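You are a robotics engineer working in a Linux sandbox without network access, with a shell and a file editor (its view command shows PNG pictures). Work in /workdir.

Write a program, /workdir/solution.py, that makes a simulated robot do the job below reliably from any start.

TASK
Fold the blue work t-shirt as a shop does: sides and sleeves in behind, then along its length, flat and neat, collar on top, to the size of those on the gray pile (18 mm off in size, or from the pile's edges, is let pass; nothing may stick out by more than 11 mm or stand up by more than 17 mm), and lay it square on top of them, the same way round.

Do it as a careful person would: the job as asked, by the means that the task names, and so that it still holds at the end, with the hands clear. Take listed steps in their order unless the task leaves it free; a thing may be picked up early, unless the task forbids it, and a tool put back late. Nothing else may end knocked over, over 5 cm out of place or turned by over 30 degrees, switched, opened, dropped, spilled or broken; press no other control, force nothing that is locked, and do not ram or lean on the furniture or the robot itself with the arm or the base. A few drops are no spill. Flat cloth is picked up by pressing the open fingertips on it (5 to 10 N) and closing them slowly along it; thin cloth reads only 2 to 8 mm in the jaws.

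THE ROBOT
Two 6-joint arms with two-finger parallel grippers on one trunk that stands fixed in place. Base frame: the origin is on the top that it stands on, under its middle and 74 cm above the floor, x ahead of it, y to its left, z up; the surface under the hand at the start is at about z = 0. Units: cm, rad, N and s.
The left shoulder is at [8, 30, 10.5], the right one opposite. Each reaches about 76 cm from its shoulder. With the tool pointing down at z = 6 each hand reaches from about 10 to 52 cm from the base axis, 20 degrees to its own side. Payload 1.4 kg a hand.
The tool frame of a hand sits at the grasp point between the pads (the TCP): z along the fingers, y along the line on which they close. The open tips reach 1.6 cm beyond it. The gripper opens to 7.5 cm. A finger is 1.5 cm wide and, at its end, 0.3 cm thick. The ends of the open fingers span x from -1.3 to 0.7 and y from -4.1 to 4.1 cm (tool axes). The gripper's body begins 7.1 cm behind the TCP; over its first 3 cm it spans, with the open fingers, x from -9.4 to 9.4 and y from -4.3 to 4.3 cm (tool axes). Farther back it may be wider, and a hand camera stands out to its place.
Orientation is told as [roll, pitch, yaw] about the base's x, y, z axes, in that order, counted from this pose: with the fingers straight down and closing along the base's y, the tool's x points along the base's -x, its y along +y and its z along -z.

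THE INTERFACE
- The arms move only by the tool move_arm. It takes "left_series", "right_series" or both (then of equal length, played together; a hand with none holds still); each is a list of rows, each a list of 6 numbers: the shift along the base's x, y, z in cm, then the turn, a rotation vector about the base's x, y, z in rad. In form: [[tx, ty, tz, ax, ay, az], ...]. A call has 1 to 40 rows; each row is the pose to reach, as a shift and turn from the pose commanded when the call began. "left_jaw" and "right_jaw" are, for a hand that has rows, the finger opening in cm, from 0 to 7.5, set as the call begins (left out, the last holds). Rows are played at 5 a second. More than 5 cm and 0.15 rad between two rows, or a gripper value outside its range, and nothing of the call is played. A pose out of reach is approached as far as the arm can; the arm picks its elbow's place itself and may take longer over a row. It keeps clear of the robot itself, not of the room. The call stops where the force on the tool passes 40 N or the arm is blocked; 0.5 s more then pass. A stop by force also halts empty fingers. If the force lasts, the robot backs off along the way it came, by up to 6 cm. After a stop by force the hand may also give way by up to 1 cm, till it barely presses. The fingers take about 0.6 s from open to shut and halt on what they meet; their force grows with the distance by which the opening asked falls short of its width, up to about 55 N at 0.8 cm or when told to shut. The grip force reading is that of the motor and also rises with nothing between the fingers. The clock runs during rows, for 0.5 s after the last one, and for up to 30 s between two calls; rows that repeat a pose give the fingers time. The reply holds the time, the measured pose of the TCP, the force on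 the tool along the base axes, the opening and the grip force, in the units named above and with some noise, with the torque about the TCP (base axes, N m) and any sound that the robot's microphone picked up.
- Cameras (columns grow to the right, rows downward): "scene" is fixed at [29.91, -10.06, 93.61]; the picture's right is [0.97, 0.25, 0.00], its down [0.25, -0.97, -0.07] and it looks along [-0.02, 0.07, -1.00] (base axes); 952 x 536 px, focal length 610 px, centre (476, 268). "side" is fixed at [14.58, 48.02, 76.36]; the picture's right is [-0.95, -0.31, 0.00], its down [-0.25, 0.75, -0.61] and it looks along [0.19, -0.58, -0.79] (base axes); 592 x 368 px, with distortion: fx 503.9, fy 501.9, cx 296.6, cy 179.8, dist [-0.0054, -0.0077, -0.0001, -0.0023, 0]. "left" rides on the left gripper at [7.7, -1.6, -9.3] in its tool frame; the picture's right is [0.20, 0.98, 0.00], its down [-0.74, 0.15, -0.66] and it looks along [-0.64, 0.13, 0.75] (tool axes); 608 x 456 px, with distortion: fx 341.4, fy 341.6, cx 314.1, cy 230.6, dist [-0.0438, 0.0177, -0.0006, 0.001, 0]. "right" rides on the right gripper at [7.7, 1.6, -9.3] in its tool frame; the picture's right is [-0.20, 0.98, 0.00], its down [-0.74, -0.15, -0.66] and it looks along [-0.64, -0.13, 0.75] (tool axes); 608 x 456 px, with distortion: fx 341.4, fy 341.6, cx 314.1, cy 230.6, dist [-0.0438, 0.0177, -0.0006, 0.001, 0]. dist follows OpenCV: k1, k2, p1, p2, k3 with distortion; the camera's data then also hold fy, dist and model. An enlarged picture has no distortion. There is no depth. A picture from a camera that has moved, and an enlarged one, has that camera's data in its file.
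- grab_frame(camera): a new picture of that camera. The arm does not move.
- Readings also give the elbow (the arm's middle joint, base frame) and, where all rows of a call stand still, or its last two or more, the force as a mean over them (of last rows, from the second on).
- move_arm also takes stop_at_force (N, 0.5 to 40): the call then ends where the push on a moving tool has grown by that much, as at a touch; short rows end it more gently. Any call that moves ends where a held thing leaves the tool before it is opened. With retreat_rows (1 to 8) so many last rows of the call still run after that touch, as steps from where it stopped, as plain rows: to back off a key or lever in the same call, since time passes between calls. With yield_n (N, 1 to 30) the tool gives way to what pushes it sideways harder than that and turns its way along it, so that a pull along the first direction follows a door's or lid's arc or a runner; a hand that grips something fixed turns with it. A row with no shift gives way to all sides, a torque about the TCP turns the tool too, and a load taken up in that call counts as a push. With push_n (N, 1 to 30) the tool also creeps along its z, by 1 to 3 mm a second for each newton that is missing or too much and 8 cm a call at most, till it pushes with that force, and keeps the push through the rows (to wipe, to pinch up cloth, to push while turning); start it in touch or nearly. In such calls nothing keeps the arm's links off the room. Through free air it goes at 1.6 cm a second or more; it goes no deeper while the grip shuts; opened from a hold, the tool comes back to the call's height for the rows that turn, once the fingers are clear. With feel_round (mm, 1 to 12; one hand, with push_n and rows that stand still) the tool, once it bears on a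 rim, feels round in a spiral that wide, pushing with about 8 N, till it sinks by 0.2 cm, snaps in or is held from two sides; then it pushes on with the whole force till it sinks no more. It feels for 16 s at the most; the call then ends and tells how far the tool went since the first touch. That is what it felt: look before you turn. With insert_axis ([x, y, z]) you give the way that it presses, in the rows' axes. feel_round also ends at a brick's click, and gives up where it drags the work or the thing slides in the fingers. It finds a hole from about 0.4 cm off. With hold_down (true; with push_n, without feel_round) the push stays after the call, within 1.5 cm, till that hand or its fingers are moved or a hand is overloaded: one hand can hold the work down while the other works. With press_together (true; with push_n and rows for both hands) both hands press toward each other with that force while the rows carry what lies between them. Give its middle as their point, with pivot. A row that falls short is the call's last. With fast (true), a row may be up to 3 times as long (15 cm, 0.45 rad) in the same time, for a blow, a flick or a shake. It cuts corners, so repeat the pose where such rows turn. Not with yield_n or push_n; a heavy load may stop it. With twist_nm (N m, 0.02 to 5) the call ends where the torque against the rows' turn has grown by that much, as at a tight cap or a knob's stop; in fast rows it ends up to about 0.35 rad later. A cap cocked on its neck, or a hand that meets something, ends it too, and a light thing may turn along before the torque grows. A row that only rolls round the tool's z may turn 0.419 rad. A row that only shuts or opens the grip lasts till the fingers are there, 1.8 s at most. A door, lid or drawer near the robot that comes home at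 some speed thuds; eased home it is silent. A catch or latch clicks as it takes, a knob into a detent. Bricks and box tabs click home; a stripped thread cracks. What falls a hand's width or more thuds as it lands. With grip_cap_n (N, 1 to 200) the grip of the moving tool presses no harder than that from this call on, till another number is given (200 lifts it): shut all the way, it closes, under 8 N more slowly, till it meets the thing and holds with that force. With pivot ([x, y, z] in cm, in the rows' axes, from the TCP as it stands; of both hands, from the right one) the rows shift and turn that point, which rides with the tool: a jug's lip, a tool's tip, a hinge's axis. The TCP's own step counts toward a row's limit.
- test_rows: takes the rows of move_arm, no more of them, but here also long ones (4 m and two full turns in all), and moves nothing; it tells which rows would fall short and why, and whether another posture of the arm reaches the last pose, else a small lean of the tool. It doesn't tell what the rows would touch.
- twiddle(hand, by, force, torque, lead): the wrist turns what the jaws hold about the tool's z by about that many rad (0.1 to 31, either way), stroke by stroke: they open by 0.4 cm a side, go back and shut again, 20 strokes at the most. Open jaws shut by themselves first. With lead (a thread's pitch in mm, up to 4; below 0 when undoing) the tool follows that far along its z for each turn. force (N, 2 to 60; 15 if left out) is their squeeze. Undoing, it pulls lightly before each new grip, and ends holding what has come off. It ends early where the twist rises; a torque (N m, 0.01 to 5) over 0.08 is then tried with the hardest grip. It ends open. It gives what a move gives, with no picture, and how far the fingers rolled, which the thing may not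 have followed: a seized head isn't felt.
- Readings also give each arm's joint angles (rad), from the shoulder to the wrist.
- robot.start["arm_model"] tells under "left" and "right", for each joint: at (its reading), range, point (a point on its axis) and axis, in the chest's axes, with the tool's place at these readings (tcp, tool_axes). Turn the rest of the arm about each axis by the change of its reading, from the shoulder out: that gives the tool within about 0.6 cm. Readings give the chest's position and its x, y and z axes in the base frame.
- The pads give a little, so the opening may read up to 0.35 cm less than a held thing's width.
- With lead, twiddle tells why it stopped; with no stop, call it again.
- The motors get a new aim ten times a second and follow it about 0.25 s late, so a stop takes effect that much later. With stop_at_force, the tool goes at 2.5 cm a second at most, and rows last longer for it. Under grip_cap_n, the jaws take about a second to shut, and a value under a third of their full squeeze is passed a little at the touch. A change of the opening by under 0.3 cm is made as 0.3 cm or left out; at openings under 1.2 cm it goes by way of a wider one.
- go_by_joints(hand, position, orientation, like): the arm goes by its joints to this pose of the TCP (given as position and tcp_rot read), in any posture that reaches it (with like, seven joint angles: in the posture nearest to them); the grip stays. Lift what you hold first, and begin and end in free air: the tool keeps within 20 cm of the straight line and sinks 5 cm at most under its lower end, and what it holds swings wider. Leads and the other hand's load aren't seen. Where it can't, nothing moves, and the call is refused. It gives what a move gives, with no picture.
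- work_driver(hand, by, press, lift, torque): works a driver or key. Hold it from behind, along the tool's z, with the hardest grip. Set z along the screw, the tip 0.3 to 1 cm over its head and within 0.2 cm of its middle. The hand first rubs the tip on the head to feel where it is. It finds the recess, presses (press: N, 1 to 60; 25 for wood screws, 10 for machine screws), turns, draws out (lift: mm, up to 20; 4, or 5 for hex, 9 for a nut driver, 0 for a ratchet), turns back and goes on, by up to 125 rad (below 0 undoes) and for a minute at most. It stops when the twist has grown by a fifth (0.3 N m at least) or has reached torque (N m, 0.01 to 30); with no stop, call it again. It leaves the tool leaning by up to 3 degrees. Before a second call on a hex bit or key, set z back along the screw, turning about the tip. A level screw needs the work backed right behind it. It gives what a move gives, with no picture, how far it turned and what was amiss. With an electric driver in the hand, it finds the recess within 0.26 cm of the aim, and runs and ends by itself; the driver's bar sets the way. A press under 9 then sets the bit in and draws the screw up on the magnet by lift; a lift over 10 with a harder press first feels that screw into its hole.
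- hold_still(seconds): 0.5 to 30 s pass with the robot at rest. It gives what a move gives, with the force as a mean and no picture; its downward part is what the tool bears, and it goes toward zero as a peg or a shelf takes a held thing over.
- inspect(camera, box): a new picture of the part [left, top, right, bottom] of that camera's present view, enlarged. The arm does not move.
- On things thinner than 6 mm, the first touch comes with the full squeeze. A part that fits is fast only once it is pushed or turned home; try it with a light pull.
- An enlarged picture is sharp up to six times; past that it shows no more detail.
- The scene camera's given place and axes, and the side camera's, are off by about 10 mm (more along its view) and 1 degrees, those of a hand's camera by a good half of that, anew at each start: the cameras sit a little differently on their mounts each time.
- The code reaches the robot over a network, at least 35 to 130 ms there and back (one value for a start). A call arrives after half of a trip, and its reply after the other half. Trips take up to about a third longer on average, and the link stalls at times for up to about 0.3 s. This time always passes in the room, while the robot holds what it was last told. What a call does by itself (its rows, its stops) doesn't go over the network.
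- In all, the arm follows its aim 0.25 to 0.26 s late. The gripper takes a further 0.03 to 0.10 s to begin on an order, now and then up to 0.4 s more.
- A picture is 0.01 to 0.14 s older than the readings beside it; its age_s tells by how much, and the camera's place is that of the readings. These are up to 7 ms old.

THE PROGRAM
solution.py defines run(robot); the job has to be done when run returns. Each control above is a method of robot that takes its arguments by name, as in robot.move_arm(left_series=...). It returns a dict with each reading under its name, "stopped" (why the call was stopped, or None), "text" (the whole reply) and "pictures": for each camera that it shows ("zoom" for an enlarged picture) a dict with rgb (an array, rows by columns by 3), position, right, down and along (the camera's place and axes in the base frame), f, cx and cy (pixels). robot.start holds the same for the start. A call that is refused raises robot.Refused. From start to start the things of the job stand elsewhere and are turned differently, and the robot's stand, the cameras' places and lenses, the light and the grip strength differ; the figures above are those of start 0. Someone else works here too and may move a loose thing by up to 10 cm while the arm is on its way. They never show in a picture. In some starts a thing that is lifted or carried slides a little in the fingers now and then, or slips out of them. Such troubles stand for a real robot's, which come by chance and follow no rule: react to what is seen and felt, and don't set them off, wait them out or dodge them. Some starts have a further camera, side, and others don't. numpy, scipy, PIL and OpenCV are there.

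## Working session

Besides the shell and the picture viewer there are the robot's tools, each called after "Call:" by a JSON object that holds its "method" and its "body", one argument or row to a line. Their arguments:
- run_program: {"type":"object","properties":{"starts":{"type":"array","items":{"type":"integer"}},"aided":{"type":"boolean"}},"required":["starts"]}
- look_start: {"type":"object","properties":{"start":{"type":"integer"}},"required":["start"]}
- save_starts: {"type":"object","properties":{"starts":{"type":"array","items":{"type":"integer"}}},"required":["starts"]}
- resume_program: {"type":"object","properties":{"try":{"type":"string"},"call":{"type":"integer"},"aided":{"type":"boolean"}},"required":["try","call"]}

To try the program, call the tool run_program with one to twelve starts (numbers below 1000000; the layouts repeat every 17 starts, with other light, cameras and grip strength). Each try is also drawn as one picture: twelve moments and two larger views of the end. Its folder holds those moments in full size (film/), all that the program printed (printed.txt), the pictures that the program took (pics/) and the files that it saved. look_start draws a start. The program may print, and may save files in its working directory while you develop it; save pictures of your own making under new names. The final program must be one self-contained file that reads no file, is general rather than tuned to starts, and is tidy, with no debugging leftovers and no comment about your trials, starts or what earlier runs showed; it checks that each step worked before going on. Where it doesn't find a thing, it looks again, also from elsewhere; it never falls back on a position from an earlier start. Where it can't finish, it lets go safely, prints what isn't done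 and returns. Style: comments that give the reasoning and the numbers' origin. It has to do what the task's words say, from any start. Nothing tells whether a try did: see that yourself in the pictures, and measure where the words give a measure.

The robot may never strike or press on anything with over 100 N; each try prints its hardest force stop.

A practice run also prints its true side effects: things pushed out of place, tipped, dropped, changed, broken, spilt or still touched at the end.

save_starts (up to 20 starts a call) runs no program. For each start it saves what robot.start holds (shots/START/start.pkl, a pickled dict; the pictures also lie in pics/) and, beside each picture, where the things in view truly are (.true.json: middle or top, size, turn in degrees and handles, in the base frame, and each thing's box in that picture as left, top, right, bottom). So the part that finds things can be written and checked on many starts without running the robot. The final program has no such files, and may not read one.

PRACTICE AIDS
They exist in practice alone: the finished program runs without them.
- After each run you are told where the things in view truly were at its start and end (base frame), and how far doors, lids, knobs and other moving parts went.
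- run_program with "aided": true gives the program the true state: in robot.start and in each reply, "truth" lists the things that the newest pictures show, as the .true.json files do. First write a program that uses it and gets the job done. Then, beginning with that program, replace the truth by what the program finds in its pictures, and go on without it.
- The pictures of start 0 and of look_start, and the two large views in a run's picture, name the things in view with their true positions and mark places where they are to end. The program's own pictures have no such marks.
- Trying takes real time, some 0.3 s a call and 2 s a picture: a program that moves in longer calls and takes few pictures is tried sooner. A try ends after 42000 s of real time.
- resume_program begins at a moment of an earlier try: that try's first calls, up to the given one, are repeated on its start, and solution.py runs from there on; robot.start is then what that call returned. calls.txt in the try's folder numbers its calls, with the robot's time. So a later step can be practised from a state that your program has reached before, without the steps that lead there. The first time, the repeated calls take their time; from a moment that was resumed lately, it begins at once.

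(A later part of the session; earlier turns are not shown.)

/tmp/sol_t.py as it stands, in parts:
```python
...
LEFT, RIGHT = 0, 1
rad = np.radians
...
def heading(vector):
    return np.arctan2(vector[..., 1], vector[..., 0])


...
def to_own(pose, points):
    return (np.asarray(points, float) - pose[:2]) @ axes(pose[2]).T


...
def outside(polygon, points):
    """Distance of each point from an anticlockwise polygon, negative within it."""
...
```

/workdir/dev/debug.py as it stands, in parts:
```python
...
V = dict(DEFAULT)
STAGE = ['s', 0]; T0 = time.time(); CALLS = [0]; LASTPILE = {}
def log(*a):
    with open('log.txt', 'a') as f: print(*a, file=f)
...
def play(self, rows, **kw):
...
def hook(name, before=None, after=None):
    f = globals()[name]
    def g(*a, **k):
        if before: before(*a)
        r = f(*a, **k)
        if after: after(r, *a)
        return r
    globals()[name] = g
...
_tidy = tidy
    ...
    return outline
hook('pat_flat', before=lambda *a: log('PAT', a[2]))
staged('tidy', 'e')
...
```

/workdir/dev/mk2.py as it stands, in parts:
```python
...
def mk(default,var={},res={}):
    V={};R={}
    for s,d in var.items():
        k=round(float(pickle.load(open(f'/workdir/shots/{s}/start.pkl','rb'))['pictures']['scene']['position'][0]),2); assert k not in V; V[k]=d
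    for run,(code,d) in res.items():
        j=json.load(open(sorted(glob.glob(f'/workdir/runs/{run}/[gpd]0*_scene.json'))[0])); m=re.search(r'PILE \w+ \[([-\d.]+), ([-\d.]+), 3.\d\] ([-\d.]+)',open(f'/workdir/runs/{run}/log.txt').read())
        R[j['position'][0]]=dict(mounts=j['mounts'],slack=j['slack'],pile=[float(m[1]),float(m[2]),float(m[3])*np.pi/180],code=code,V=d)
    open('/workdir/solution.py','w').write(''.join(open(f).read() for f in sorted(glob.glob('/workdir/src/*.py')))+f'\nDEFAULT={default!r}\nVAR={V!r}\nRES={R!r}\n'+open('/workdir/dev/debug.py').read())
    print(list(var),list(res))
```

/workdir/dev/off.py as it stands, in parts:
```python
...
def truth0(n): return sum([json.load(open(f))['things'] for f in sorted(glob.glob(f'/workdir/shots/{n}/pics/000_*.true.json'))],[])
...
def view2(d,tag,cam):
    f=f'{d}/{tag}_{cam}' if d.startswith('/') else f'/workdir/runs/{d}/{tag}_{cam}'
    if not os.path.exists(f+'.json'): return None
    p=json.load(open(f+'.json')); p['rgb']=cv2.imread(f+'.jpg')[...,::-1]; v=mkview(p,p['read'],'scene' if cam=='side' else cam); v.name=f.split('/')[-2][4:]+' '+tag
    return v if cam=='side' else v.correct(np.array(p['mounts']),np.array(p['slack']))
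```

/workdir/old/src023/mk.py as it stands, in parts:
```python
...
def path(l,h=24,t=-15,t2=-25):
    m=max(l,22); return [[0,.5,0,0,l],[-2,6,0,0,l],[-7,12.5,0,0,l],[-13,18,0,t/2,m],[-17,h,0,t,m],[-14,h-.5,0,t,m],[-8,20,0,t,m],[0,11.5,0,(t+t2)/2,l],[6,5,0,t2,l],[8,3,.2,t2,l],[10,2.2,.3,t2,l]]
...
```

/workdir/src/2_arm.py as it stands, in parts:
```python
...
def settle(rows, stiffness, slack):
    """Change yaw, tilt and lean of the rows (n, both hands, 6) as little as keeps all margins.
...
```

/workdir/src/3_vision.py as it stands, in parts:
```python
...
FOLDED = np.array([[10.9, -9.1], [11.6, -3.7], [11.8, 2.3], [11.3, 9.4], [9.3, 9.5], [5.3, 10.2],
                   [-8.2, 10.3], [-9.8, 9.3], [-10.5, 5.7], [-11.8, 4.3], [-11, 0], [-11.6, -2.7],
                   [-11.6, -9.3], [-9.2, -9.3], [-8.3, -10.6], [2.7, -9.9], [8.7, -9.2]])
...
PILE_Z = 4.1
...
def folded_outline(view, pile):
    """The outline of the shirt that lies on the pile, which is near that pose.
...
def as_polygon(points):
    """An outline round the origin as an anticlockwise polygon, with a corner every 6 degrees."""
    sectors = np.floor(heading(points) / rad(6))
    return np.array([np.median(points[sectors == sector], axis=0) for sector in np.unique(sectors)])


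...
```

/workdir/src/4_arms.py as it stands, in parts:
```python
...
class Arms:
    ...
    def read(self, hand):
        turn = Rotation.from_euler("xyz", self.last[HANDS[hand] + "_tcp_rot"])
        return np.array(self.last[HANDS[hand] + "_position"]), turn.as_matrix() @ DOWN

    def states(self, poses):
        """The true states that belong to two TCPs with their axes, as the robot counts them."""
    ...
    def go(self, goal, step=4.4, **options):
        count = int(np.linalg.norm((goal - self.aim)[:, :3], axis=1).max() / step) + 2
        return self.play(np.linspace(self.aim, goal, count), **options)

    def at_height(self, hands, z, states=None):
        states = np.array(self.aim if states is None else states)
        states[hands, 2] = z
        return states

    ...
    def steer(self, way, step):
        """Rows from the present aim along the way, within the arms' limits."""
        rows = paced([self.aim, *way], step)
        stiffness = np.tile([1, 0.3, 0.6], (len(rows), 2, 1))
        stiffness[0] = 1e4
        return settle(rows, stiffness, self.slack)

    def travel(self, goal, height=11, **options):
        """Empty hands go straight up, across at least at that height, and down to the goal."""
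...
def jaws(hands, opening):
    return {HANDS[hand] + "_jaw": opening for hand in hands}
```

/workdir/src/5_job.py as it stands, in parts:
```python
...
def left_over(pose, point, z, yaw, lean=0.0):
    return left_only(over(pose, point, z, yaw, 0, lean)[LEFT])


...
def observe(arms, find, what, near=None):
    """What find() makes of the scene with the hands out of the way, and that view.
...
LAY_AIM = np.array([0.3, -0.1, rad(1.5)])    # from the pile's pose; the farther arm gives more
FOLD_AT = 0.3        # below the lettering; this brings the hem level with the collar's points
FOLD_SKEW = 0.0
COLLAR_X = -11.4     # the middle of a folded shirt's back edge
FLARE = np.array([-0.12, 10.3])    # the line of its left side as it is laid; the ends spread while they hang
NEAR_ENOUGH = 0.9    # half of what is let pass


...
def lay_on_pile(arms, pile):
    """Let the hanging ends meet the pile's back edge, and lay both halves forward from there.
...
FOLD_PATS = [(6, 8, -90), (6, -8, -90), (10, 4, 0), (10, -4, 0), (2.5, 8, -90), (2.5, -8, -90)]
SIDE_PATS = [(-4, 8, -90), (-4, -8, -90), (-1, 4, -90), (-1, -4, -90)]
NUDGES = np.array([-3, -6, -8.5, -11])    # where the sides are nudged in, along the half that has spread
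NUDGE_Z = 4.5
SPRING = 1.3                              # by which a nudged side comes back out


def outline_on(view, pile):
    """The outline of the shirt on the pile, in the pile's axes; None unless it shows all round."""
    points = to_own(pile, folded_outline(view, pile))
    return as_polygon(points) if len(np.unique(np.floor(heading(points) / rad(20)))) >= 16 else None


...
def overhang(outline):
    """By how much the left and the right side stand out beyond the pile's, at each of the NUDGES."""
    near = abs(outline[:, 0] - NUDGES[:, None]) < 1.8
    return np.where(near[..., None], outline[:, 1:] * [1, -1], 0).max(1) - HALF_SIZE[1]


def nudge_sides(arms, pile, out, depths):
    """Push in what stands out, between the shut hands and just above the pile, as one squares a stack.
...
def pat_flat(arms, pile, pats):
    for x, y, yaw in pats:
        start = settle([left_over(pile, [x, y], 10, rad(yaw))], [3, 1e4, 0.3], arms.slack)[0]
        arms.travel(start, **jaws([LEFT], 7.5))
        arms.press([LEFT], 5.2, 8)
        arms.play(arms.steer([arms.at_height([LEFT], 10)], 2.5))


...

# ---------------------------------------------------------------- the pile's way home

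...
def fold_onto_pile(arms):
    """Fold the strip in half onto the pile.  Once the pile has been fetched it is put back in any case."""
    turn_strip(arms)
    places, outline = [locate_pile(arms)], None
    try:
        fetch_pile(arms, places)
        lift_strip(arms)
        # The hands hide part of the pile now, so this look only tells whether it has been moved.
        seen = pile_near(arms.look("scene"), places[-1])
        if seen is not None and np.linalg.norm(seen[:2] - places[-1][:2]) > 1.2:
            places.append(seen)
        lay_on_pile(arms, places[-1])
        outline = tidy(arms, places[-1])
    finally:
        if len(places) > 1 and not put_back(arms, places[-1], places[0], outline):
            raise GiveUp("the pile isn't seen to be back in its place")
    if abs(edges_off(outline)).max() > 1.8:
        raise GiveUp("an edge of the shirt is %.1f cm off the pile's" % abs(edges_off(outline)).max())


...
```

```bash
cd /workdir; cat > /tmp/c.py <<'E'
exec(open('/workdir/dev/off.py').read())
sys.path.insert(0,'/workdir/dev'); from ev import states
np.set_printoptions(precision=1,sign=' ',floatmode='fixed')
R=[]
for run in sorted(glob.glob('/workdir/runs/03[89]_start*')):
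    S=states(run)
    tag='e04'
    if tag not in S: continue
    v=view2(run,tag,'scene'); t,up,lo=S[tag]; P=as_polygon(to_own(up,folded_outline(v,up)))
    C=to_own(up,np.array(t['corners'])[:,:2]); C=C[np.lexsort((-np.sign(C[:,1]),np.sign(C[:,0])))]
    d=outside(P,C); R.append(np.r_[d,np.ptp(C,axis=0),np.ptp(P,axis=0)]); print(run[-11:],R[-1])
print(np.mean(R,0))
print([t for t in truth0(0) if 'gray' in t['name']][:2])
E
timeout 200 python3 /tmp/c.py
```

```text
038_start35 [-0.2  0.7  0.9  0.9 23.9 21.3 25.1 22.2]
038_start36 [ 0.5 -0.0  0.9  0.5 22.4 22.3 24.5 22.6]
038_start37 [ 0.8  0.6  0.7 -0.0 23.4 21.9 24.7 21.8]
038_start38 [  1.0   0.2   1.3   0.7  23.0  21.9  24.3  22.1]
038_start39 [  0.5   1.0   0.6   0.8  24.2  20.3  24.7  22.1]
038_start42 [  0.3   0.7   0.7   0.4  23.2  20.5  24.7  21.9]
038_start43 [ 1.4  0.1  0.4 -0.2 23.4 21.5 24.8 22.5]
038_start45 [  1.2   0.4   0.6   0.1  21.9  21.5  24.7  21.2]
038_start46 [ 1.2 -0.6  1.6 -0.1 22.5 19.6 24.4 21.1]
038_start47 [  0.3   0.1   0.3   0.6  23.4  21.9  24.5  23.3]
038_start48 [-0.3  0.6  0.0  1.2 23.2 20.8 25.0 21.9]
038_start50 [ 0.2  0.6 -0.2  0.2 22.3 22.5 24.4 22.9]
039_start52 [-0.2  0.5  0.2  1.3 22.3 22.6 24.9 23.7]
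039_start53 [ 1.0  0.2  0.9 -0.1 22.9 21.9 25.0 21.6]
039_start54 [ 0.9  1.1 -0.3  0.2 22.4 21.5 25.1 22.4]
039_start55 [  0.6   0.0   1.1   0.7  22.6  22.1  25.1  22.3]
039_start57 [ 0.8  0.3  0.8 -0.3 21.5 21.8 24.9 22.0]
039_start59 [  0.9   0.7   0.5   0.3  22.8  21.3  24.4  22.3]
039_start61 [ 1.5  0.1  0.6 -0.4 23.1 23.2 24.8 23.4]
039_start62 [ 1.3 -0.2  1.0 -0.2 22.8 21.0 24.8 22.0]
039_start63 [ 0.7 -0.3  0.6  0.1 23.0 21.1 24.8 22.6]
039_start64 [-0.1  1.0  0.5  0.8 23.0 20.2 24.4 22.0]
039_start65 [  0.9   0.2   0.9   0.1  24.0  20.1  24.9  21.1]
[  0.7   0.4   0.6   0.3  22.9  21.4  24.7  22.2]
[{'name': 'folded gray t-shirt', 'centre': [43.9, 37.5, 3.1], 'size': [21.5, 24.4, 2.1], 'yaw': 80.0, 'tilt': 0, 'foot_top_z': [2.1, 4.1], 'box': [242, -9, 633, 322]}, {'name': 'folded gray t-shirt', 'centre': [43.0, 37.9, 1.0], 'size': [21.5, 24.4, 2.1], 'yaw': 78.0, 'tilt': 0, 'foot_top_z': [-0.2, 2.2], 'box': [236, -9, 617, 255]}]
```

```bash
cd /workdir; grep -H "SIDE_GRIPS" dev/mk0*.py old/*/5_job.py | cut -c1-260; timeout 200 python3 dev/shape.py 039 e01,e02,e03,e04 e04; timeout 200 python3 dev/hem.py 038 039
```

```text
dev/mk032.py:    VAR[n]=dict(do=('' if r[0] else 'LIFT[:,2]=0;LAY[:,2]=[0,0,0,0,0,.2,.4];')+'SIDE_GRIPS[0,1]=%s'%(9.2 if r[1] else 8.7),code=''.join(map(str,r)))
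dev/mk033.py:    VAR[n]=dict(do=('SIDE_GRIPS[:,1]=[9.7,9.4];' if r[0] else '')+f'NUDGE={nudge};NUDGE_TILT={22 if r[3] else 4}',code=''.join(map(str,r[:4])))
dev/mk034.py:    VAR[n]=dict(do='SIDE_GRIPS[:,1]=[9.3,9.0]' if w else '',finish=['V',m,'S','V',A,B,C,'V'],code='%d%d%d'%(i%3==0,i%3==1,w))
dev/mk035.py:    VAR[n]=dict(do='SIDE_GRIPS[:,1]=%s'%[[9.3,9.0],[9.6,8.6],[9.1,8.6]][i%3],code='%d%d'%(i%3==1,i%3==2))
old/src034/5_job.py:SIDE_GRIPS = np.array([[44.15, 8.9], [3.35, 9.2]])
old/src034/5_job.py:    grips, path = (SIDE_GRIPS - [0, inset]) * [1, side], SIDE_PATH.copy()
old/src035/5_job.py:SIDE_GRIPS = np.array([[44.15, 8.9], [3.35, 9.2]])
old/src035/5_job.py:    grips, path = (SIDE_GRIPS - [0, inset]) * [1, side], SIDE_PATH.copy()
old/src036/5_job.py:SIDE_GRIPS = np.array([[44.15, 9.3], [3.35, 9.3]])
old/src036/5_job.py:    grips, path = (SIDE_GRIPS - [0, inset]) * [1, side], SIDE_PATH.copy()
old/src037/5_job.py:SIDE_GRIPS = np.array([[44.15, 9.3], [3.35, 9.3]])
old/src037/5_job.py:    grips, path = (SIDE_GRIPS - [0, inset]) * [1, side], SIDE_PATH.copy()
old/src038b/5_job.py:SIDE_GRIPS = np.array([[44.15, 9.3], [3.35, 9.3]])
old/src038b/5_job.py:    grips, path = (SIDE_GRIPS - [0, inset]) * [1, side], SIDE_PATH.copy()
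w8 w3 w-3 w-8 | L W | stick back right front left | top
gray [ 19.1  20.1  20.6  20.9  23.6  20.9   1.0   1.0   0.8   0.6]
e01 [ 18.3  20.1  22.2  22.9  24.8  23.1   1.3   1.3   1.5   1.2   8.3] sd [ 0.8  1.0  1.0  0.3]
e02 [ 18.4  20.1  21.2  21.3  24.7  21.7   1.4   1.1   1.5   1.0   8.3] sd [ 0.7  0.8  0.8  0.3]
e03 [ 18.8  20.4  21.8  21.9  24.7  22.3   1.4   1.1   1.4   1.0   7.5] sd [ 0.6  0.6  0.7  0.2]
  52 [ 19.9  22.1  22.9  23.1  24.9  23.8   1.3   1.4   1.4   0.9   7.0] 
  53 [ 19.1  20.2  21.4  21.4  25.0  21.6   1.5   1.0   0.9   0.8   7.3] 
  54 [ 19.1  20.8  22.1  22.2  25.1  22.4   1.5   1.1   1.2   1.1   7.6] 
  55 [ 18.8  20.6  22.1  22.3  25.1  22.4   1.5   1.0   1.6   0.9   7.0] 
  57 [ 17.3  19.0  20.9  21.7  24.9  22.0   1.4   1.4   1.1   1.3   7.1] 
  59 [ 19.4  21.1  22.4  21.7  24.4  22.4   1.1   1.0   1.4   0.9   7.0] 
  61 [ 18.7  20.4  21.9  23.2  24.8  23.4   1.2   1.2   1.1   1.5   7.1] 
  62 [ 18.4  19.9  21.4  22.0  24.8  22.0   1.3   1.1   1.3   0.8   7.7] 
  63 [ 18.5  20.2  21.6  22.4  24.8  22.6   1.2   1.4   1.7   0.9   7.2] 
  64 [ 19.2  20.5  21.4  22.0  24.4  22.0   0.9   0.8   1.6   1.1   7.6] 
  65 [ 19.1  19.6  20.5  21.0  24.9  21.1   1.3   1.1   1.6   0.9   7.2] 
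e04 [ 18.9  20.4  21.7  22.1  24.8  22.3   1.3   1.1   1.3   1.0   7.3] sd [ 0.6  0.7  0.7  0.2]
strip: hemL hemR neck | edges L at -20 0 22, R | lay: hemL hemR neck | L at -9 -4 8, R | W
t52 [ 4.7 -4.9 -1.0 10.0  9.4 10.3 10.2  9.1 10.4] [  5.7 -10.5   1.2  12.2  12.5  11.6  12.3  12.1   8.3  24.8]
t53 [ 3.2 -3.4 -0.1  9.6  9.6 10.1 10.2  9.4 10.4] [ 5.2 -6.9  1.6 10.6 10.5  8.9 11.6 11.7  9.8 22.2]
t54 [ 6.6 -2.4 -1.0  9.9  9.7  9.7 10.1  8.9 10.2] [ 5.9 -7.8 -0.3 12.3 12.1 11.1 10.5 10.7  7.6 23.1]
t55 [ 3.1 -3.7 -0.4  9.7  9.8  9.4 10.5  8.8 10.3] [ 6.7 -7.0  2.5 12.3 11.8  9.9 11.7 11.3  8.8 24.0]
t57 [ 2.1 -2.4  1.0  9.4  9.2  9.8  9.6  8.7  9.7] [ 6.4 -7.8  0.6 12.3 11.7  8.1 10.3 10.8  8.7 23.3]
t59 [ 3.0 -4.9 -1.2  9.5  9.3 10.1 10.2  8.7 10.7] [ 6.9 -9.3  0.9 11.8 11.7  9.3 11.3 11.3  9.8 23.1]
t61 [ 7.9 -3.4 -0.3  9.7  9.1 10.3  9.5  9.0 10.1] [ 6.9 -8.1 -0.4 11.8 11.5  9.4 12.1 11.8  9.6 23.9]
t62 [ 4.0 -2.6 -0.4  9.3  9.8  9.5 10.2  8.8 10.5] [  5.9 -10.3   0.2  10.5  10.3   8.5  13.0  12.7   9.5  23.4]
t63 [ 2.2 -3.7 -0.3  9.6  9.8  9.8 10.2  8.9 10.4] [ 5.4 -9.1  1.0 11.4 11.1  9.4 12.6 11.7  8.9 24.0]
t64 [ 3.2 -5.2 -1.3  9.9  9.9 10.5  9.9  9.2 10.9] [ 5.8 -9.4  0.6 12.0 11.9  9.6 10.6 11.0  9.0 23.1]
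t65 [ 3.6 -2.7 -1.0  9.9  9.5 10.3  9.9  9.1 10.2] [ 6.7 -3.9 -0.9 10.5 10.4  9.1 10.3 10.1  9.8 20.9]
[ 3.7 -4.0 -0.4  9.7  9.7 10.0 10.2  9.0 10.5  6.6 -7.7  1.1 11.6 11.4  9.9 11.4 11.2  9.2 23.2]
[ 1.4  1.3  0.6  0.3  0.3  0.4  0.3  0.3  0.5  1.2  1.8  1.0  0.8  0.8  0.9  0.9  0.8  0.7  0.9]
[[ 0.0 -0.3  0.1 -0.3 -0.1  0.3  0.0 -0.2  0.1]
 [-0.2  0.3  0.2 -0.2 -0.2 -0.2 -0.1 -0.1 -0.3]
 [-0.4 -0.2  0.3 -0.3  0.2 -0.3  0.4 -0.2  0.2]
 [-0.0 -0.4  0.0  0.1 -0.0  0.2  0.1  0.0  0.1]
 [ 0.2  0.1 -0.1  0.2  0.2 -0.2  0.3  0.0  0.0]
 [ 0.2 -0.2 -0.1  0.4  0.2 -0.1  0.3  0.0  0.0]]
```

```bash
cd /workdir; cat dev/mk035.py dev/mk034.py | cut -c1-300; timeout 200 python3 dev/shape.py 035 e01,e02,e03,e04 e01,e04;  timeout 200 python3 dev/shape.py 034 e01 e01; timeout 200 python3 dev/shape.py 044 e01,e04 e01,e04
```

```text
import sys; sys.path.insert(0,'/workdir/dev'); from mk2 import mk
import numpy as np
A=[(10,4,0),(10,-4,0)]; B=lambda x:[(x,y,-90) for y in (8,-8)]
D=dict(finish=[('S',(-2.5,-6,-9.5),9.4),B(6),A,B(2.5),('S',(-6,-9.5),9.6),B(-1)])
VAR={}
for i,n in enumerate([0,1,2,3,4,5,6,8,10,12,13,14]):
    VAR[n]=dict(do='SIDE_GRIPS[:,1]=%s'%[[9.3,9.0],[9.6,8.6],[9.1,8.6]][i%3],code='%d%d'%(i%3==1,i%3==2))
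if __name__=='__main__':
    mk(D,VAR,{}); print({n:v['code'] for n,v in VAR.items()})
import sys; sys.path.insert(0,'/workdir/dev'); from mk2 import mk
import numpy as np
A=[(10,4,0),(10,-4,0)]; B=[(x,y,-90) for y in (8,-8) for x in (4,0)]; C=[(6,4,-90),(6,-4,-90),(-2,4,-90),(-2,-4,-90)]
D=dict(all='put_back=lambda *a: True')
VAR={}
for i,n in enumerate([0,1,2,3,4,5,7,8,10,12,13,14]):
    m=[('M',6.5,2),('M',6.5,5),[]][i%3]; w=i//3%2
    VAR[n]=dict(do='SIDE_GRIPS[:,1]=[9.3,9.0]' if w else '',finish=['V',m,'S','V',A,B,C,'V'],code='%d%d%d'%(i%3==0,i%3==1,w))
if __name__=='__main__':
    mk(D,VAR,{}); print({n:v['code'] for n,v in VAR.items()})
w8 w3 w-3 w-8 | L W | stick back right front left | top
gray [ 19.1  20.1  20.6  20.9  23.6  20.9   1.0   1.0   0.8   0.6]
   0 [ 18.6  20.1  21.9  23.8  24.2  24.2   1.2   1.5   1.6   1.8   8.0] 00
   1 [ 19.1  20.5  21.4  21.9  25.3  22.1   1.4   1.3   1.2   0.8   8.2] 10
   2 [ 18.2  19.1  20.7  22.3  23.5  22.4   0.8   1.2   1.1   1.4   8.1] 01
   3 [ 19.1  20.4  21.7  22.5  24.6  22.5   0.9   1.3   1.2   0.9   8.1] 00
   4 [ 18.0  20.1  22.2  23.5  24.8  23.5   1.2   1.5   1.3   1.0   8.6] 10
   5 [ 18.8  19.8  21.6  22.8  24.9  22.8   1.1   1.4   1.5   1.4   7.6] 01
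   6 [ 17.1  18.4  21.1  21.0  23.7  21.7   1.1   1.2   1.4   1.3   8.5] 00
   8 [ 19.5  20.7  22.6  23.4  23.9  23.6   1.2   1.4   1.6   1.1   7.5] 10
  10 [ 17.6  19.4  21.4  22.9  24.5  22.9   1.4   0.7   2.0   1.6   7.8] 01
  12 [ 17.2  18.5  19.9  21.2  24.4  21.4   1.2   1.2   1.4   1.5   7.9] 00
  13 [ 18.9  20.1  21.8  22.7  24.0  22.9   1.0   1.1   0.9   1.4   7.8] 10
  14 [ 18.2  19.1  20.8  22.1  23.7  22.4   1.0   1.7   1.2   1.1   7.7] 01
e01 [ 18.4  19.7  21.4  22.5  24.3  22.7   1.1   1.3   1.4   1.3   8.0] sd [ 0.7  0.8  0.8  0.3]
  f0 [ 0.8  1.0  0.9  0.8  0.3  0.6  0.1 -0.0 -0.1 -0.3 -0.1]
  f1 [ 0.2 -0.0  0.0  0.4 -0.1  0.2 -0.0 -0.0  0.0 -0.0 -0.3]
e02 [ 18.4  19.7  20.7  21.1  24.4  21.5   1.2   1.1   1.4   1.0   8.0] sd [ 0.7  0.9  0.9  0.3]
e03 [ 18.5  19.8  21.1  21.5  24.5  21.8   1.2   1.1   1.4   1.1   7.5] sd [ 0.7  0.9  0.8  0.2]
   0 [ 18.9  20.2  22.0  22.9  24.5  23.2   1.2   1.4   1.6   1.4   7.6] 00
   1 [ 19.1  20.5  21.1  20.7  25.6  21.1   1.6   0.8   1.1   0.7   7.5] 10
   2 [ 18.3  19.2  20.6  21.8  24.4  21.8   1.1   1.0   1.2   1.3   7.6] 01
   3 [ 19.2  20.4  21.0  20.5  24.8  21.2   1.1   1.1   1.0   0.8   7.6] 00
   4 [ 18.4  20.2  21.9  22.4  24.6  22.9   1.2   1.7   1.2   0.9   7.1] 10
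   5 [ 18.6  20.2  21.1  21.9  24.8  22.0   1.2   1.0   1.2   1.2   7.6] 01
   6 [ 17.6  18.8  20.6  20.4  24.0  20.7   1.2   1.0   1.4   1.2   7.5] 00
   8 [ 19.5  20.8  22.1  23.1  24.3  23.1   1.2   1.5   1.5   0.9   7.1] 10
  10 [ 18.4  19.4  21.1  22.0  25.0  22.4   1.4   0.8   2.2   1.6   7.5] 01
  12 [ 17.4  18.5  19.5  20.1  24.6  20.4   1.4   1.1   1.6   1.1   7.8] 00
  13 [ 19.3  20.1  21.4  21.7  24.3  21.9   0.9   1.0   0.8   0.9   7.3] 10
  14 [ 18.4  19.1  20.4  20.8  24.1  21.6   1.0   1.6   1.2   0.8   7.1] 01
e04 [ 18.6  19.8  21.1  21.5  24.6  21.9   1.2   1.1   1.4   1.1   7.4] sd [ 0.6  0.9  0.9  0.2]
  f0 [ 0.8  0.9  0.9  1.0  0.3  0.9  0.0  0.1 -0.2 -0.2 -0.4]
  f1 [ 0.2  0.0  0.0  0.6  0.1  0.6 -0.1 -0.0  0.1  0.2 -0.2]
w8 w3 w-3 w-8 | L W | stick back right front left | top
gray [ 19.1  20.1  20.6  20.9  23.6  20.9   1.0   1.0   0.8   0.6]
   0 [ 17.9  18.7  19.9  21.0  24.6  21.1   1.3   1.5   0.9   0.9   8.7] 100
   1 [ 18.9  19.5  21.8  23.2  24.5  23.3   1.2   1.5   1.1   1.4   8.9] 010
   2 [ 18.2  19.9  21.6  22.8  24.8  22.9   1.5   1.2   1.3   1.4   8.2] 000
   3 [ 19.6  20.5  21.7  21.7  24.3  22.6   1.4   1.4   1.2   1.1   9.0] 101
   4 [ 18.2  19.8  20.8  22.1  25.4  22.1   1.8   1.4   1.5   1.0   8.1] 011
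   5 [ 18.9  19.9  21.3  21.8  25.0  21.9   1.5   1.2   1.2   1.1   8.2] 001
   7 [ 17.6  18.8  20.5  22.4  24.9  22.5   1.3   1.6   1.0   1.7   8.1] 100
   8 [ 19.1  19.6  21.4  22.5  24.9  22.6   1.4   1.6   0.8   1.3   7.6] 010
  10 [ 18.3  20.2  22.2  23.9  24.2  24.0   1.2   1.3   0.8   1.8   7.9] 000
  12 [ 18.8  21.0  22.1  23.7  25.1  23.7   1.5   1.7   1.0   1.2   8.4] 101
  13 [ 18.8  19.9  21.0  22.5  24.9  22.6   1.3   0.8   0.9   1.8   7.3] 011
  14 [ 19.0  19.6  21.1  22.1  24.9  22.2   1.5   1.1   0.8   1.4   7.9] 001
e01 [ 18.6  19.8  21.3  22.5  24.8  22.6   1.4   1.3   1.0   1.3   8.2] sd [ 0.5  0.8  0.8  0.5]
  f0 [-0.1 -0.2 -0.6 -0.5  0.0 -0.3 -0.0  0.3  0.0 -0.2  0.5]
  f1 [ 0.1 -0.2 -0.3 -0.1  0.2 -0.1  0.0  0.1  0.1 -0.1 -0.1]
  f2 [ 0.5  0.7  0.1 -0.3  0.3 -0.2  0.2 -0.2  0.1 -0.1 -0.1]
w8 w3 w-3 w-8 | L W | stick back right front left | top
gray [ 19.1  20.1  20.6  20.9  23.6  20.9   1.0   1.0   0.8   0.6]
  67 [ 19.5  20.6  21.8  22.1  23.3  22.1   0.9   0.8   1.1   1.1   8.0] 00
 103 [ 19.9  20.5  21.9  23.5  24.2  23.6   1.1   1.3   1.2   1.6   8.2] 01
 105 [ 20.6  22.5  24.5  25.2  24.4  25.4   1.4   1.7   1.2   0.9   8.3] 10
 116 [ 18.3  20.0  22.4  22.3  24.2  23.2   1.4   1.3   1.2   1.6   8.0] 01
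 133 [ 18.7  18.8  21.0  21.8  24.4  21.8   0.9   1.4   1.2   0.9   8.0] 00
 136 [ 20.2  21.4  23.2  23.3  25.6  23.7   1.6   1.4   1.8   0.7   8.6] 11
 142 [ 17.2  19.2  21.6  22.6  23.6  22.8   1.0   1.2   1.4   1.4   8.7] 11
 145 [  7.4  14.3  22.4  22.5  23.4  23.0   0.9   1.1   2.5   1.1   8.2] 00
 151 [ 20.0  22.1  23.6  24.1  24.3  24.9   1.2   1.8   1.3   1.2   8.1] 10
 160 [ 18.8  19.8  21.0  21.9  24.0  22.0   1.0   1.3   1.4   0.9   7.9] 10
 164 [ 17.6  19.1  21.6  22.8  24.7  22.9   1.6   1.6   1.4   1.2   8.6] 11
 169 [ 18.8  20.0  22.5  22.9  23.5  23.2   1.3   1.2   1.2   1.3   8.7] 01
e01 [ 18.1  19.9  22.3  22.9  24.1  23.2   1.2   1.3   1.4   1.2   8.3] sd [ 3.4  1.0  1.0  0.3]
  f0 [ 2.0  1.6  0.6  0.8  0.6  0.8  0.2  0.3 -0.0 -0.2  0.2]
  f1 [ 1.2  0.4 -0.2  0.0  0.3  0.0  0.3 -0.0 -0.1  0.3  0.4]
  67 [ 19.9  21.1  21.6  21.8  23.9  22.0   1.1   0.7   1.2   1.0   7.1] 00
 103 [ 20.3  20.6  22.3  23.1  24.5  23.1   1.2   1.1   1.5   1.2   7.5] 01
 105 [ 20.7  21.7  20.7  20.5  24.3  22.0   1.2   0.7   1.1   1.2   7.7] 10
 116 [ 18.4  20.4  21.9  21.6  24.6  22.8   1.3   1.4   1.1   1.3   6.9] 01
 133 [ 18.8  19.5  20.9  21.8  24.6  21.9   0.9   1.2   1.3   1.0   7.2] 00
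 136 [ 20.1  21.6  22.9  22.8  25.9  23.4   1.7   1.2   1.9   0.8   7.3] 11
 142 [ 18.2  18.3  18.2  17.9  23.2  20.0   1.1   1.1   0.9   1.1   8.0] 11
 151 [ 20.1  21.7  23.0  24.0  24.4  24.1   1.0   1.8   1.1   1.0   7.0] 10
 160 [ 19.0  19.9  21.2  22.0  24.2  22.0   1.1   1.0   1.4   1.2   7.0] 10
 164 [ 18.1  19.6  21.2  21.4  25.9  21.9   1.8   1.3   1.6   0.8   7.7] 11
 169 [ 19.3  20.7  22.2  22.7  24.4  23.0   1.4   1.2   1.1   1.2   7.6] 01
e04 [ 19.4  20.5  21.5  21.8  24.6  22.4   1.3   1.2   1.3   1.1   7.4] sd [ 0.9  1.5  1.0  0.3]
  f0 [-0.0 -0.1 -0.6 -0.8  0.3 -0.3  0.2  0.1  0.1 -0.1  0.2]
  f1 [-0.7 -0.6 -0.1 -0.5  0.5 -0.1  0.4  0.2  0.1 -0.1  0.3]
```

```bash
cd /workdir; cat dev/mk038.py | cut -c1-300; timeout 200 python3 dev/shape.py 038 e01,e02,e03,e04,e05,e06 e04,e05,e06; sed -n '/^def nudge_sides/,/return look/p' old/src038b/5_job.py; timeout 200 python3 dev/shape.py 037 e01,e02,e03,e04,e05,e06
```

```text
import sys; sys.path.insert(0,'/workdir/dev'); from mk2 import mk
X=[[(10,0,0)],[(6,4,-90),(6,-4,-90)],[(7,0,-90)],[(-1,4,-90),(-1,-4,-90)]]
if __name__=='__main__':
    mk(dict(extra=X),{},{})
w8 w3 w-3 w-8 | L W | stick back right front left | top
gray [ 19.1  20.1  20.6  20.9  23.6  20.9   1.0   1.0   0.8   0.6]
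e01 [ 19.1  20.5  21.9  22.6  24.5  22.9   1.3   1.3   1.5   1.1   8.3] sd [ 0.6  0.9  0.9  0.4]
e02 [ 19.1  20.4  21.2  21.3  24.5  21.9   1.2   1.0   1.5   1.0   8.3] sd [ 0.6  0.9  0.7  0.4]
e03 [ 19.3  20.7  21.7  21.9  24.5  22.2   1.2   1.0   1.4   1.0   7.5] sd [ 0.6  0.7  0.7  0.4]
  35 [ 19.9  21.4  22.0  21.9  25.1  22.2   1.6   0.9   1.0   0.8   7.9] 
  36 [ 19.3  20.8  22.0  22.5  24.5  22.6   1.3   0.9   1.6   1.3   7.7] 
  37 [ 19.7  20.6  21.3  21.5  24.7  21.8   1.2   1.1   1.7   0.5   7.1] 
  38 [ 19.5  20.5  21.6  22.0  24.2  22.1   1.0   1.0   1.7   1.1   7.2] 
  39 [ 18.6  21.2  22.1  21.6  24.6  22.1   1.3   0.9   1.1   0.9   7.0] 
  42 [ 18.5  19.3  21.4  21.7  24.7  21.9   1.3   1.0   1.3   1.4   7.4] 
  43 [ 20.2  21.6  21.5  21.6  24.8  22.5   1.1   1.2   1.7   0.9   7.2] 
  45 [ 19.2  20.8  20.8  21.0  24.6  21.2   1.6   0.8   1.6   0.8   7.7] 
  46 [ 18.6  19.6  20.6  21.0  24.3  21.1   1.4   1.1   1.1   0.9   7.7] 
  47 [ 20.4  21.8  22.6  22.8  24.5  23.3   1.3   1.2   1.1   1.0   6.9] 
  48 [ 19.3  19.9  21.1  21.9  25.0  21.9   1.3   1.0   1.1   1.2   7.1] 
  50 [ 19.8  20.1  21.5  22.4  24.4  22.9   1.0   1.5   1.2   1.0   7.2] 
e04 [ 19.4  20.6  21.5  21.8  24.6  22.2   1.3   1.1   1.4   1.0   7.3] sd [ 0.6  0.5  0.6  0.3]
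  35 [ 19.9  21.4  21.6  20.9  25.1  21.9   1.6   1.0   1.0   0.8   8.3] 
  36 [ 19.2  20.5  21.1  20.6  24.4  21.5   1.2   1.0   1.6   0.9   8.5] 
  37 [ 19.9  20.5  21.3  21.4  24.6  21.6   1.2   1.0   1.7   0.5   7.1] 
  38 [ 19.6  20.4  21.1  21.2  24.4  21.7   1.1   1.0   1.7   1.0   7.2] 
  39 [ 18.6  21.4  21.2  21.1  24.6  22.0   1.2   0.8   1.2   1.1   7.1] 
  42 [ 18.6  19.3  21.0  21.2  24.8  21.5   1.4   1.0   1.3   1.2   7.4] 
  43 [ 20.2  21.4  21.4  21.0  24.8  21.8   1.1   0.8   1.7   0.9   7.2] 
  45 [ 19.2  21.0  20.8  21.0  24.8  21.3   1.5   0.8   1.8   0.8   7.7] 
  46 [ 18.6  19.6  20.6  20.9  24.4  21.1   1.3   1.1   1.2   0.8   7.7] 
  47 [ 20.2  21.8  22.1  22.1  24.5  22.9   1.2   1.0   1.2   1.0   7.2] 
  48 [ 19.4  20.0  21.0  20.9  24.9  21.2   1.2   0.9   1.1   0.9   7.2] 
  50 [ 19.8  20.1  21.4  22.1  24.3  22.5   0.9   1.4   1.2   0.9   7.2] 
e05 [ 19.4  20.6  21.2  21.2  24.6  21.8   1.3   1.0   1.4   0.9   7.5] sd [ 0.6  0.4  0.5  0.5]
  35 [ 19.9  21.2  21.6  20.9  25.1  21.9   1.6   1.1   1.0   0.8   8.3] 
  36 [ 19.2  20.5  21.2  20.9  24.5  21.6   1.2   0.9   1.4   1.1   8.4] 
  37 [ 19.8  20.5  21.3  21.3  24.6  21.6   1.2   1.0   1.6   0.6   7.1] 
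  38 [ 19.6  20.5  21.2  21.2  24.4  21.7   1.0   1.0   1.7   0.9   7.2] 
  39 [ 18.6  21.3  21.5  21.3  24.8  21.8   1.3   0.8   1.2   0.8   7.1] 
  42 [ 18.5  19.3  21.1  21.2  24.8  21.5   1.3   1.0   1.5   1.2   7.4] 
  43 [ 20.2  21.4  21.4  20.9  24.9  21.8   1.2   0.8   1.6   0.9   7.2] 
  45 [ 19.3  21.0  20.7  20.9  24.9  21.2   1.7   0.9   1.6   0.6   7.5] 
  46 [ 18.6  19.6  20.6  21.0  24.5  21.1   1.3   1.1   1.2   0.9   7.7] 
  47 [ 20.2  21.6  22.1  22.6  24.4  23.1   1.3   1.2   1.0   1.1   7.2] 
  48 [ 19.4  19.9  20.9  20.9  24.9  21.1   1.2   0.8   1.0   0.9   7.2] 
  50 [ 19.6  20.1  21.4  22.0  24.3  22.5   0.9   1.4   1.3   0.9   7.3] 
e06 [ 19.4  20.6  21.2  21.3  24.7  21.7   1.3   1.0   1.3   0.9   7.5] sd [ 0.6  0.5  0.5  0.4]
def nudge_sides(arms, pile, out, depths):
    """Push in what stands out, between the shut hands and just above the pile, as one squares a stack.

    Across from it the other hand stays a little clear, unless that side stands out too.
    """
    wide = out > 0.2
    if not wide.any():
        return
    reaches = HALF_SIZE[1] + np.where(wide, -depths, np.maximum(out, -1) + 0.8)
    places, reaches, apart = NUDGES[wide.any(1)], reaches[wide.any(1)], np.array([14, 14])
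    way = [(places[0], apart, 9), *((x, half, 4.5) for x, reach in zip(places, reaches)
                                    for half in (apart, reach, reach, apart - 1)), (places[-1], apart, 9)]
    way = [over(pile, [[x, left], [x, -right]], z, 0, rad([-4, 4])) for x, (left, right), z in way]
    rows = settle(paced(way, 1.0), [3, 3, 0.6], arms.slack)
    arms.travel(rows[0], **jaws(BOTH, 0))
    arms.carry([], rows)


def pat_flat(arms, pile, pats):
    for x, y, yaw in pats:
        start = settle([left_over(pile, [x, y], 10, rad(yaw))], [3, 1e4, 0.3], arms.slack)[0]
        arms.travel(start, **jaws([LEFT], 7.5))
        arms.press([LEFT], 5.2, 8)
        arms.play(arms.steer([arms.at_height([LEFT], 10)], 2.5))


def tidy(arms, pile):
    """Square the sides and pat the shirt flat, and return its outline.

    A nudge raises the cloth and a pat spreads it, so they take turns and the last nudge is light.
    """
    def look():
        return observe(arms, lambda view: outline_on(view, pile), "the shirt on the pile")[0]

    nudge_sides(arms, pile, overhang(look()), SPRING)
    out = overhang(look())
    depths = SPRING + np.clip(out, 0, 1)    # what still stands out springs back farther
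    nudge_sides(arms, pile, out, depths)
    for pats, lighter in ((FOLD_PATS, 0), (SIDE_PATS, 0.3)):
        pat_flat(arms, pile, pats)
        nudge_sides(arms, pile, overhang(look()), depths - lighter)
    return look()
w8 w3 w-3 w-8 | L W | stick back right front left | top
gray [ 19.1  20.1  20.6  20.9  23.6  20.9   1.0   1.0   0.8   0.6]
e01 [ 18.7  20.1  21.8  22.5  24.4  22.7   1.3   1.2   1.5   1.2   8.3] sd [ 0.6  0.8  0.8  0.3]
e02 [ 18.7  20.1  21.5  22.0  24.5  22.2   1.3   1.1   1.4   1.1   8.0] sd [ 0.7  1.0  1.0  0.5]
e03 [ 18.9  20.2  21.3  21.4  24.5  21.8   1.3   1.0   1.4   1.0   7.8] sd [ 0.6  0.8  0.8  0.4]
e04 [ 19.0  20.3  21.2  21.4  24.5  21.7   1.3   1.0   1.4   1.0   7.7] sd [ 0.6  0.5  0.6  0.3]
e05 [ 19.0  20.3  21.2  21.4  24.5  21.8   1.2   1.0   1.4   1.0   7.5] sd [ 0.6  0.5  0.6  0.3]
e06 [ 19.1  20.3  21.4  21.7  24.6  22.0   1.3   1.0   1.4   1.0   7.5] sd [ 0.6  0.5  0.6  0.3]
```

```bash
cd /workdir; timeout 200 python3 dev/shape.py 038 e07,e08,e09 e08,e09
```

```text
w8 w3 w-3 w-8 | L W | stick back right front left | top
gray [ 19.1  20.1  20.6  20.9  23.6  20.9   1.0   1.0   0.8   0.6]
e07 [ 19.4  20.6  21.3  21.3  24.6  21.8   1.2   1.0   1.3   0.9   7.5] sd [ 0.7  0.4  0.5  0.4]
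  35 [ 20.0  21.3  21.7  20.8  25.2  21.9   1.6   1.0   1.0   0.8   8.3] 
  36 [ 19.3  20.9  21.5  21.1  24.3  22.0   1.1   1.0   1.1   1.2   8.4] 
  37 [ 19.8  20.5  21.2  21.4  24.8  21.6   1.3   1.0   1.6   0.6   7.2] 
  38 [ 19.7  20.2  21.4  21.5  24.3  21.7   1.0   0.9   1.7   0.8   7.3] 
  39 [ 18.5  21.4  21.4  21.2  24.7  22.0   1.2   0.9   1.2   1.1   7.1] 
  42 [ 18.4  19.5  21.1  21.2  24.8  21.5   1.4   1.0   1.4   1.1   7.4] 
  43 [ 20.2  21.4  21.3  21.0  24.9  21.9   1.1   0.8   1.7   0.9   7.2] 
  45 [ 19.4  20.8  20.6  20.9  24.8  21.1   1.7   0.9   1.4   0.7   7.5] 
  46 [ 18.6  19.6  20.8  21.1  24.5  21.2   1.4   1.2   1.1   0.9   7.7] 
  47 [ 20.2  21.7  22.2  22.4  24.5  23.1   1.3   1.2   1.1   1.0   7.2] 
  48 [ 19.2  19.8  20.9  21.0  24.9  21.2   1.2   0.8   0.9   1.0   7.2] 
  50 [ 19.7  20.1  21.5  22.1  24.3  22.6   0.9   1.5   1.3   0.9   7.3] 
e08 [ 19.4  20.6  21.3  21.3  24.7  21.8   1.3   1.0   1.3   0.9   7.5] sd [ 0.6  0.5  0.5  0.4]
  35 [ 19.9  21.4  21.6  20.9  24.8  21.9   1.4   1.0   1.0   0.8   8.3] 
  36 [ 19.2  20.8  21.4  21.4  24.4  22.1   1.2   1.0   1.1   1.1   8.3] 
  37 [ 19.7  20.5  21.4  21.6  24.8  21.8   1.3   1.1   1.6   0.5   7.1] 
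  38 [ 19.6  20.6  21.7  21.6  24.4  21.9   1.1   0.8   1.6   1.0   7.3] 
  39 [ 18.7  21.3  21.5  21.4  24.7  22.0   1.3   0.9   1.2   0.9   7.0] 
  42 [ 18.4  19.5  21.1  21.2  24.7  21.5   1.3   1.1   1.4   1.1   7.4] 
  43 [ 20.2  21.4  21.3  21.1  24.9  21.9   1.1   0.8   1.6   0.9   7.2] 
  45 [ 19.4  21.0  21.0  21.0  24.9  21.3   1.6   0.8   1.5   0.8   6.9] 
  46 [ 18.6  19.7  20.9  21.2  24.4  21.3   1.2   1.1   1.2   0.9   7.7] 
  47 [ 20.4  21.7  22.4  22.4  24.4  23.1   1.2   1.2   1.1   1.0   7.1] 
  48 [ 19.2  19.8  21.1  21.2  25.0  21.4   1.2   1.0   1.0   1.1   7.2] 
  50 [ 19.6  20.1  21.4  22.1  24.4  22.5   1.0   1.3   1.3   0.9   7.2] 
e09 [ 19.4  20.6  21.4  21.4  24.7  21.9   1.2   1.0   1.3   0.9   7.4] sd [ 0.6  0.4  0.5  0.4]
```

```bash
cd /workdir; cp -r src old/src044; python3 - <<'E'
p='src/5_job.py'; s=open(p).read()
def rep(a,b):
    global s
    assert s.count(a)==1,a
    s=s.replace(a,b)
rep('''FOLD_SKEW = 0.0
''','''FOLD_SKEW = rad(-1.5)    # the two arms sag unequally, which swings the hem to the right of the collar
''')
rep('''FOLD_AT = 0.3        # below the lettering; this brings the hem level with the collar's points
FOLD_SKEW = rad(-1.5)    # the two arms sag unequally, which swings the hem to the right of the collar
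COLLAR_X = -11.4     # the middle of a folded shirt's back edge
FLARE = np.array([-0.12, 10.3])    # the line of its left side as it is laid; the ends spread while they hang
NEAR_ENOUGH = 0.9    # half of what is let pass
''','''FOLD_AT = 0.3            # below the lettering; this brings the hem level with the collar's points
FOLD_SKEW = rad(-1.5)    # from square; this brings the hem, which lands a little to the right, under the collar
COLLAR_X = -11.4         # the middle of a folded shirt's back edge
FLARE = np.array([-0.12, 10.3])    # the line of its left side as it is laid; the ends spread while they hang
NEAR_ENOUGH = 0.9        # half of what is let pass
''')
rep('''NUDGE_Z = 4.5
SPRING = 1.3                              # by which a nudged side comes back out


def outline_on(view, pile):
    """The outline of the shirt on the pile, in the pile's axes; None unless it shows all round."""
    points = to_own(pile, folded_outline(view, pile))
    return as_polygon(points) if len(np.unique(np.floor(heading(points) / rad(20)))) >= 16 else None
''','''NUDGE_Z = PILE_Z + 0.4                    # any lower, and the fingertips would drag the pile
SPRING = 1.3                              # by which a nudged side comes back out


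def outline_on(arms, pile):
    """The outline of the shirt on the pile, in the pile's axes, from as many views as show it all round."""
    pieces = []

    def all_round(view):
        pieces.append(to_own(pile, folded_outline(view, pile)))
        points = np.vstack(pieces)
        return as_polygon(points) if len(np.unique(np.floor(heading(points) / rad(20)))) >= 16 else None

    return observe(arms, all_round, "the shirt on the pile", pile)[0]
''')
a=s.index('def tidy(arms, pile):'); b=s.index("# ---------------------------------------------------------------- the pile's way home")
s=s[:a]+'''def tidy(arms, pile):
    """Square the sides and pat the shirt flat, and return its outline.

    A nudge raises the cloth and a pat spreads it, so they take turns, and the pats come last.
    The fourth turn is for a shirt that is still more than two thirds of the allowance too wide.
    """
    outline, depths = outline_on(arms, pile), SPRING
    for turn, pats in enumerate([[], FOLD_PATS, SIDE_PATS, SIDE_PATS]):
        out = overhang(outline)
        if turn == 1:    # what still stands out springs back farther
            depths = SPRING + np.clip(out, 0, 1)
        if turn == 3 and out.max(0).sum() < 1.2:
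            break
        nudge_sides(arms, pile, out, depths)
        pat_flat(arms, pile, pats)
        outline = outline_on(arms, pile)
    return outline


'''+s[b:]
rep('''        lay_on_pile(arms, places[-1])
        outline = tidy(arms, places[-1])
''','''        lay_on_pile(arms, places[-1])
        outline = FOLDED    # until the shirt's own has been seen
        outline = tidy(arms, places[-1])
''')
open(p,'w').write(s)

p='dev/debug.py'; s=open(p).read()
a=s.index('def tidy(arms, pile):'); b=s.index("hook('pat_flat'")
s=s[:a]+'''def light_pats(arms, pile, pats, z):
    for x, y, yaw in pats:
        start = settle([left_over(pile, [x, y], 10, rad(yaw))], [3, 1e4, 0.3], arms.slack)[0]
        arms.travel(start, **jaws([LEFT], 7.5))
        arms.go(arms.at_height([LEFT], z), step=1.7)
        arms.play(arms.steer([arms.at_height([LEFT], 10)], 2.5))
def tidy(arms, pile):
    outline = _tidy(arms, pile); log('STANDARD', '%s%02d' % tuple(STAGE)); STAGE[:] = ['x', 0]
    for step in V.get('extra', []):
        log('EXTRA', step); exec(step, globals(), dict(arms=arms, pile=pile, outline=outline)); outline = outline_on(arms, pile)
    return outline
'''+s[b:]
open(p,'w').write(s)
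E
cat > /tmp/mk.py <<'E'
import sys; sys.path.insert(0,'/workdir/dev'); from mk2 import mk
X=['nudge_sides(arms,pile,overhang(outline)+0.5,1.8)',
   'light_pats(arms,pile,[(-4,8,-90),(-4,-8,-90)],5.7)',
   'pat_flat(arms,pile,[(-4,6.5,-90),(-4,-6.5,-90)])',
   'pat_flat(arms,pile,[(-4,8,-90),(-4,-8,-90)])']
if __name__=='__main__':
    mk(dict(extra=X),{},{})
E
python3 /tmp/mk.py; cp /tmp/mk.py dev/mk045.py; mkdir -p /tmp/dry; cd /tmp/dry; rm -f *; timeout 500 python3 /workdir/dev/fake3.py 2 145 2>&1 | tail -20; grep -E "EXTRA|STANDARD|CRASH|JUDGE" log.txt | head -20
```

```text
[] []
Done: the folded shirt lies on the pile.
2 t 424 cpu 16.3 BESIDE [39.5  13.46 -3.  ] strip [ 39.06 -17.54   4.06] BACK 1 [ 7.35 24.28] 10 BACK 1 [ 6.84 10.84] -17 JUDGE [-0.42  0.83  0.22  0.91] JUDGE [-0.42  0.83  0.22  0.91] JUDGE [-0.42  0.83  0.22  0.91] JUDGE [-0.42  0.83  0.22  0.91] JUDGE [-0.42  0.83  0.22  0.91] JUDGE [-0.42  0.83  0.22  0.91] JUDGE [-0.42  0.83  0.22  0.91] JUDGE [-0.42  0.83  0.22  0.91] JUDGE [-0.42  0.83  0.22  0.91] BACK -1 [-12.24 -22.25] -8 BACK -1 [ -5.74 -10.87] -56 BACK -1 [0.48 0.89] -1 BACKOK True
Done: the folded shirt lies on the pile.
145 t 425 cpu 16.4 BESIDE [38.   13.43 -3.  ] strip [ 39.13 -17.57   4.  ] BACK 1 [-0.37 26.52] -3 BACK 1 [-0.38 12.85] 4 JUDGE [-0.45  0.97 -0.25  0.66] JUDGE [-0.45  0.97 -0.25  0.66] JUDGE [-0.45  0.97 -0.25  0.66] JUDGE [-0.45  0.97 -0.25  0.66] JUDGE [-0.45  0.97 -0.25  0.66] JUDGE [-0.45  0.97 -0.25  0.66] JUDGE [-0.45  0.97 -0.25  0.66] JUDGE [-0.45  0.97 -0.25  0.66] BACK -1 [  1.89 -26.93] 3 BACK -1 [  0.27 -13.13] 7 BACK -1 [-0.59  0.43] -3 BACKOK Truegrep: log.txt: No such file or directory
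```

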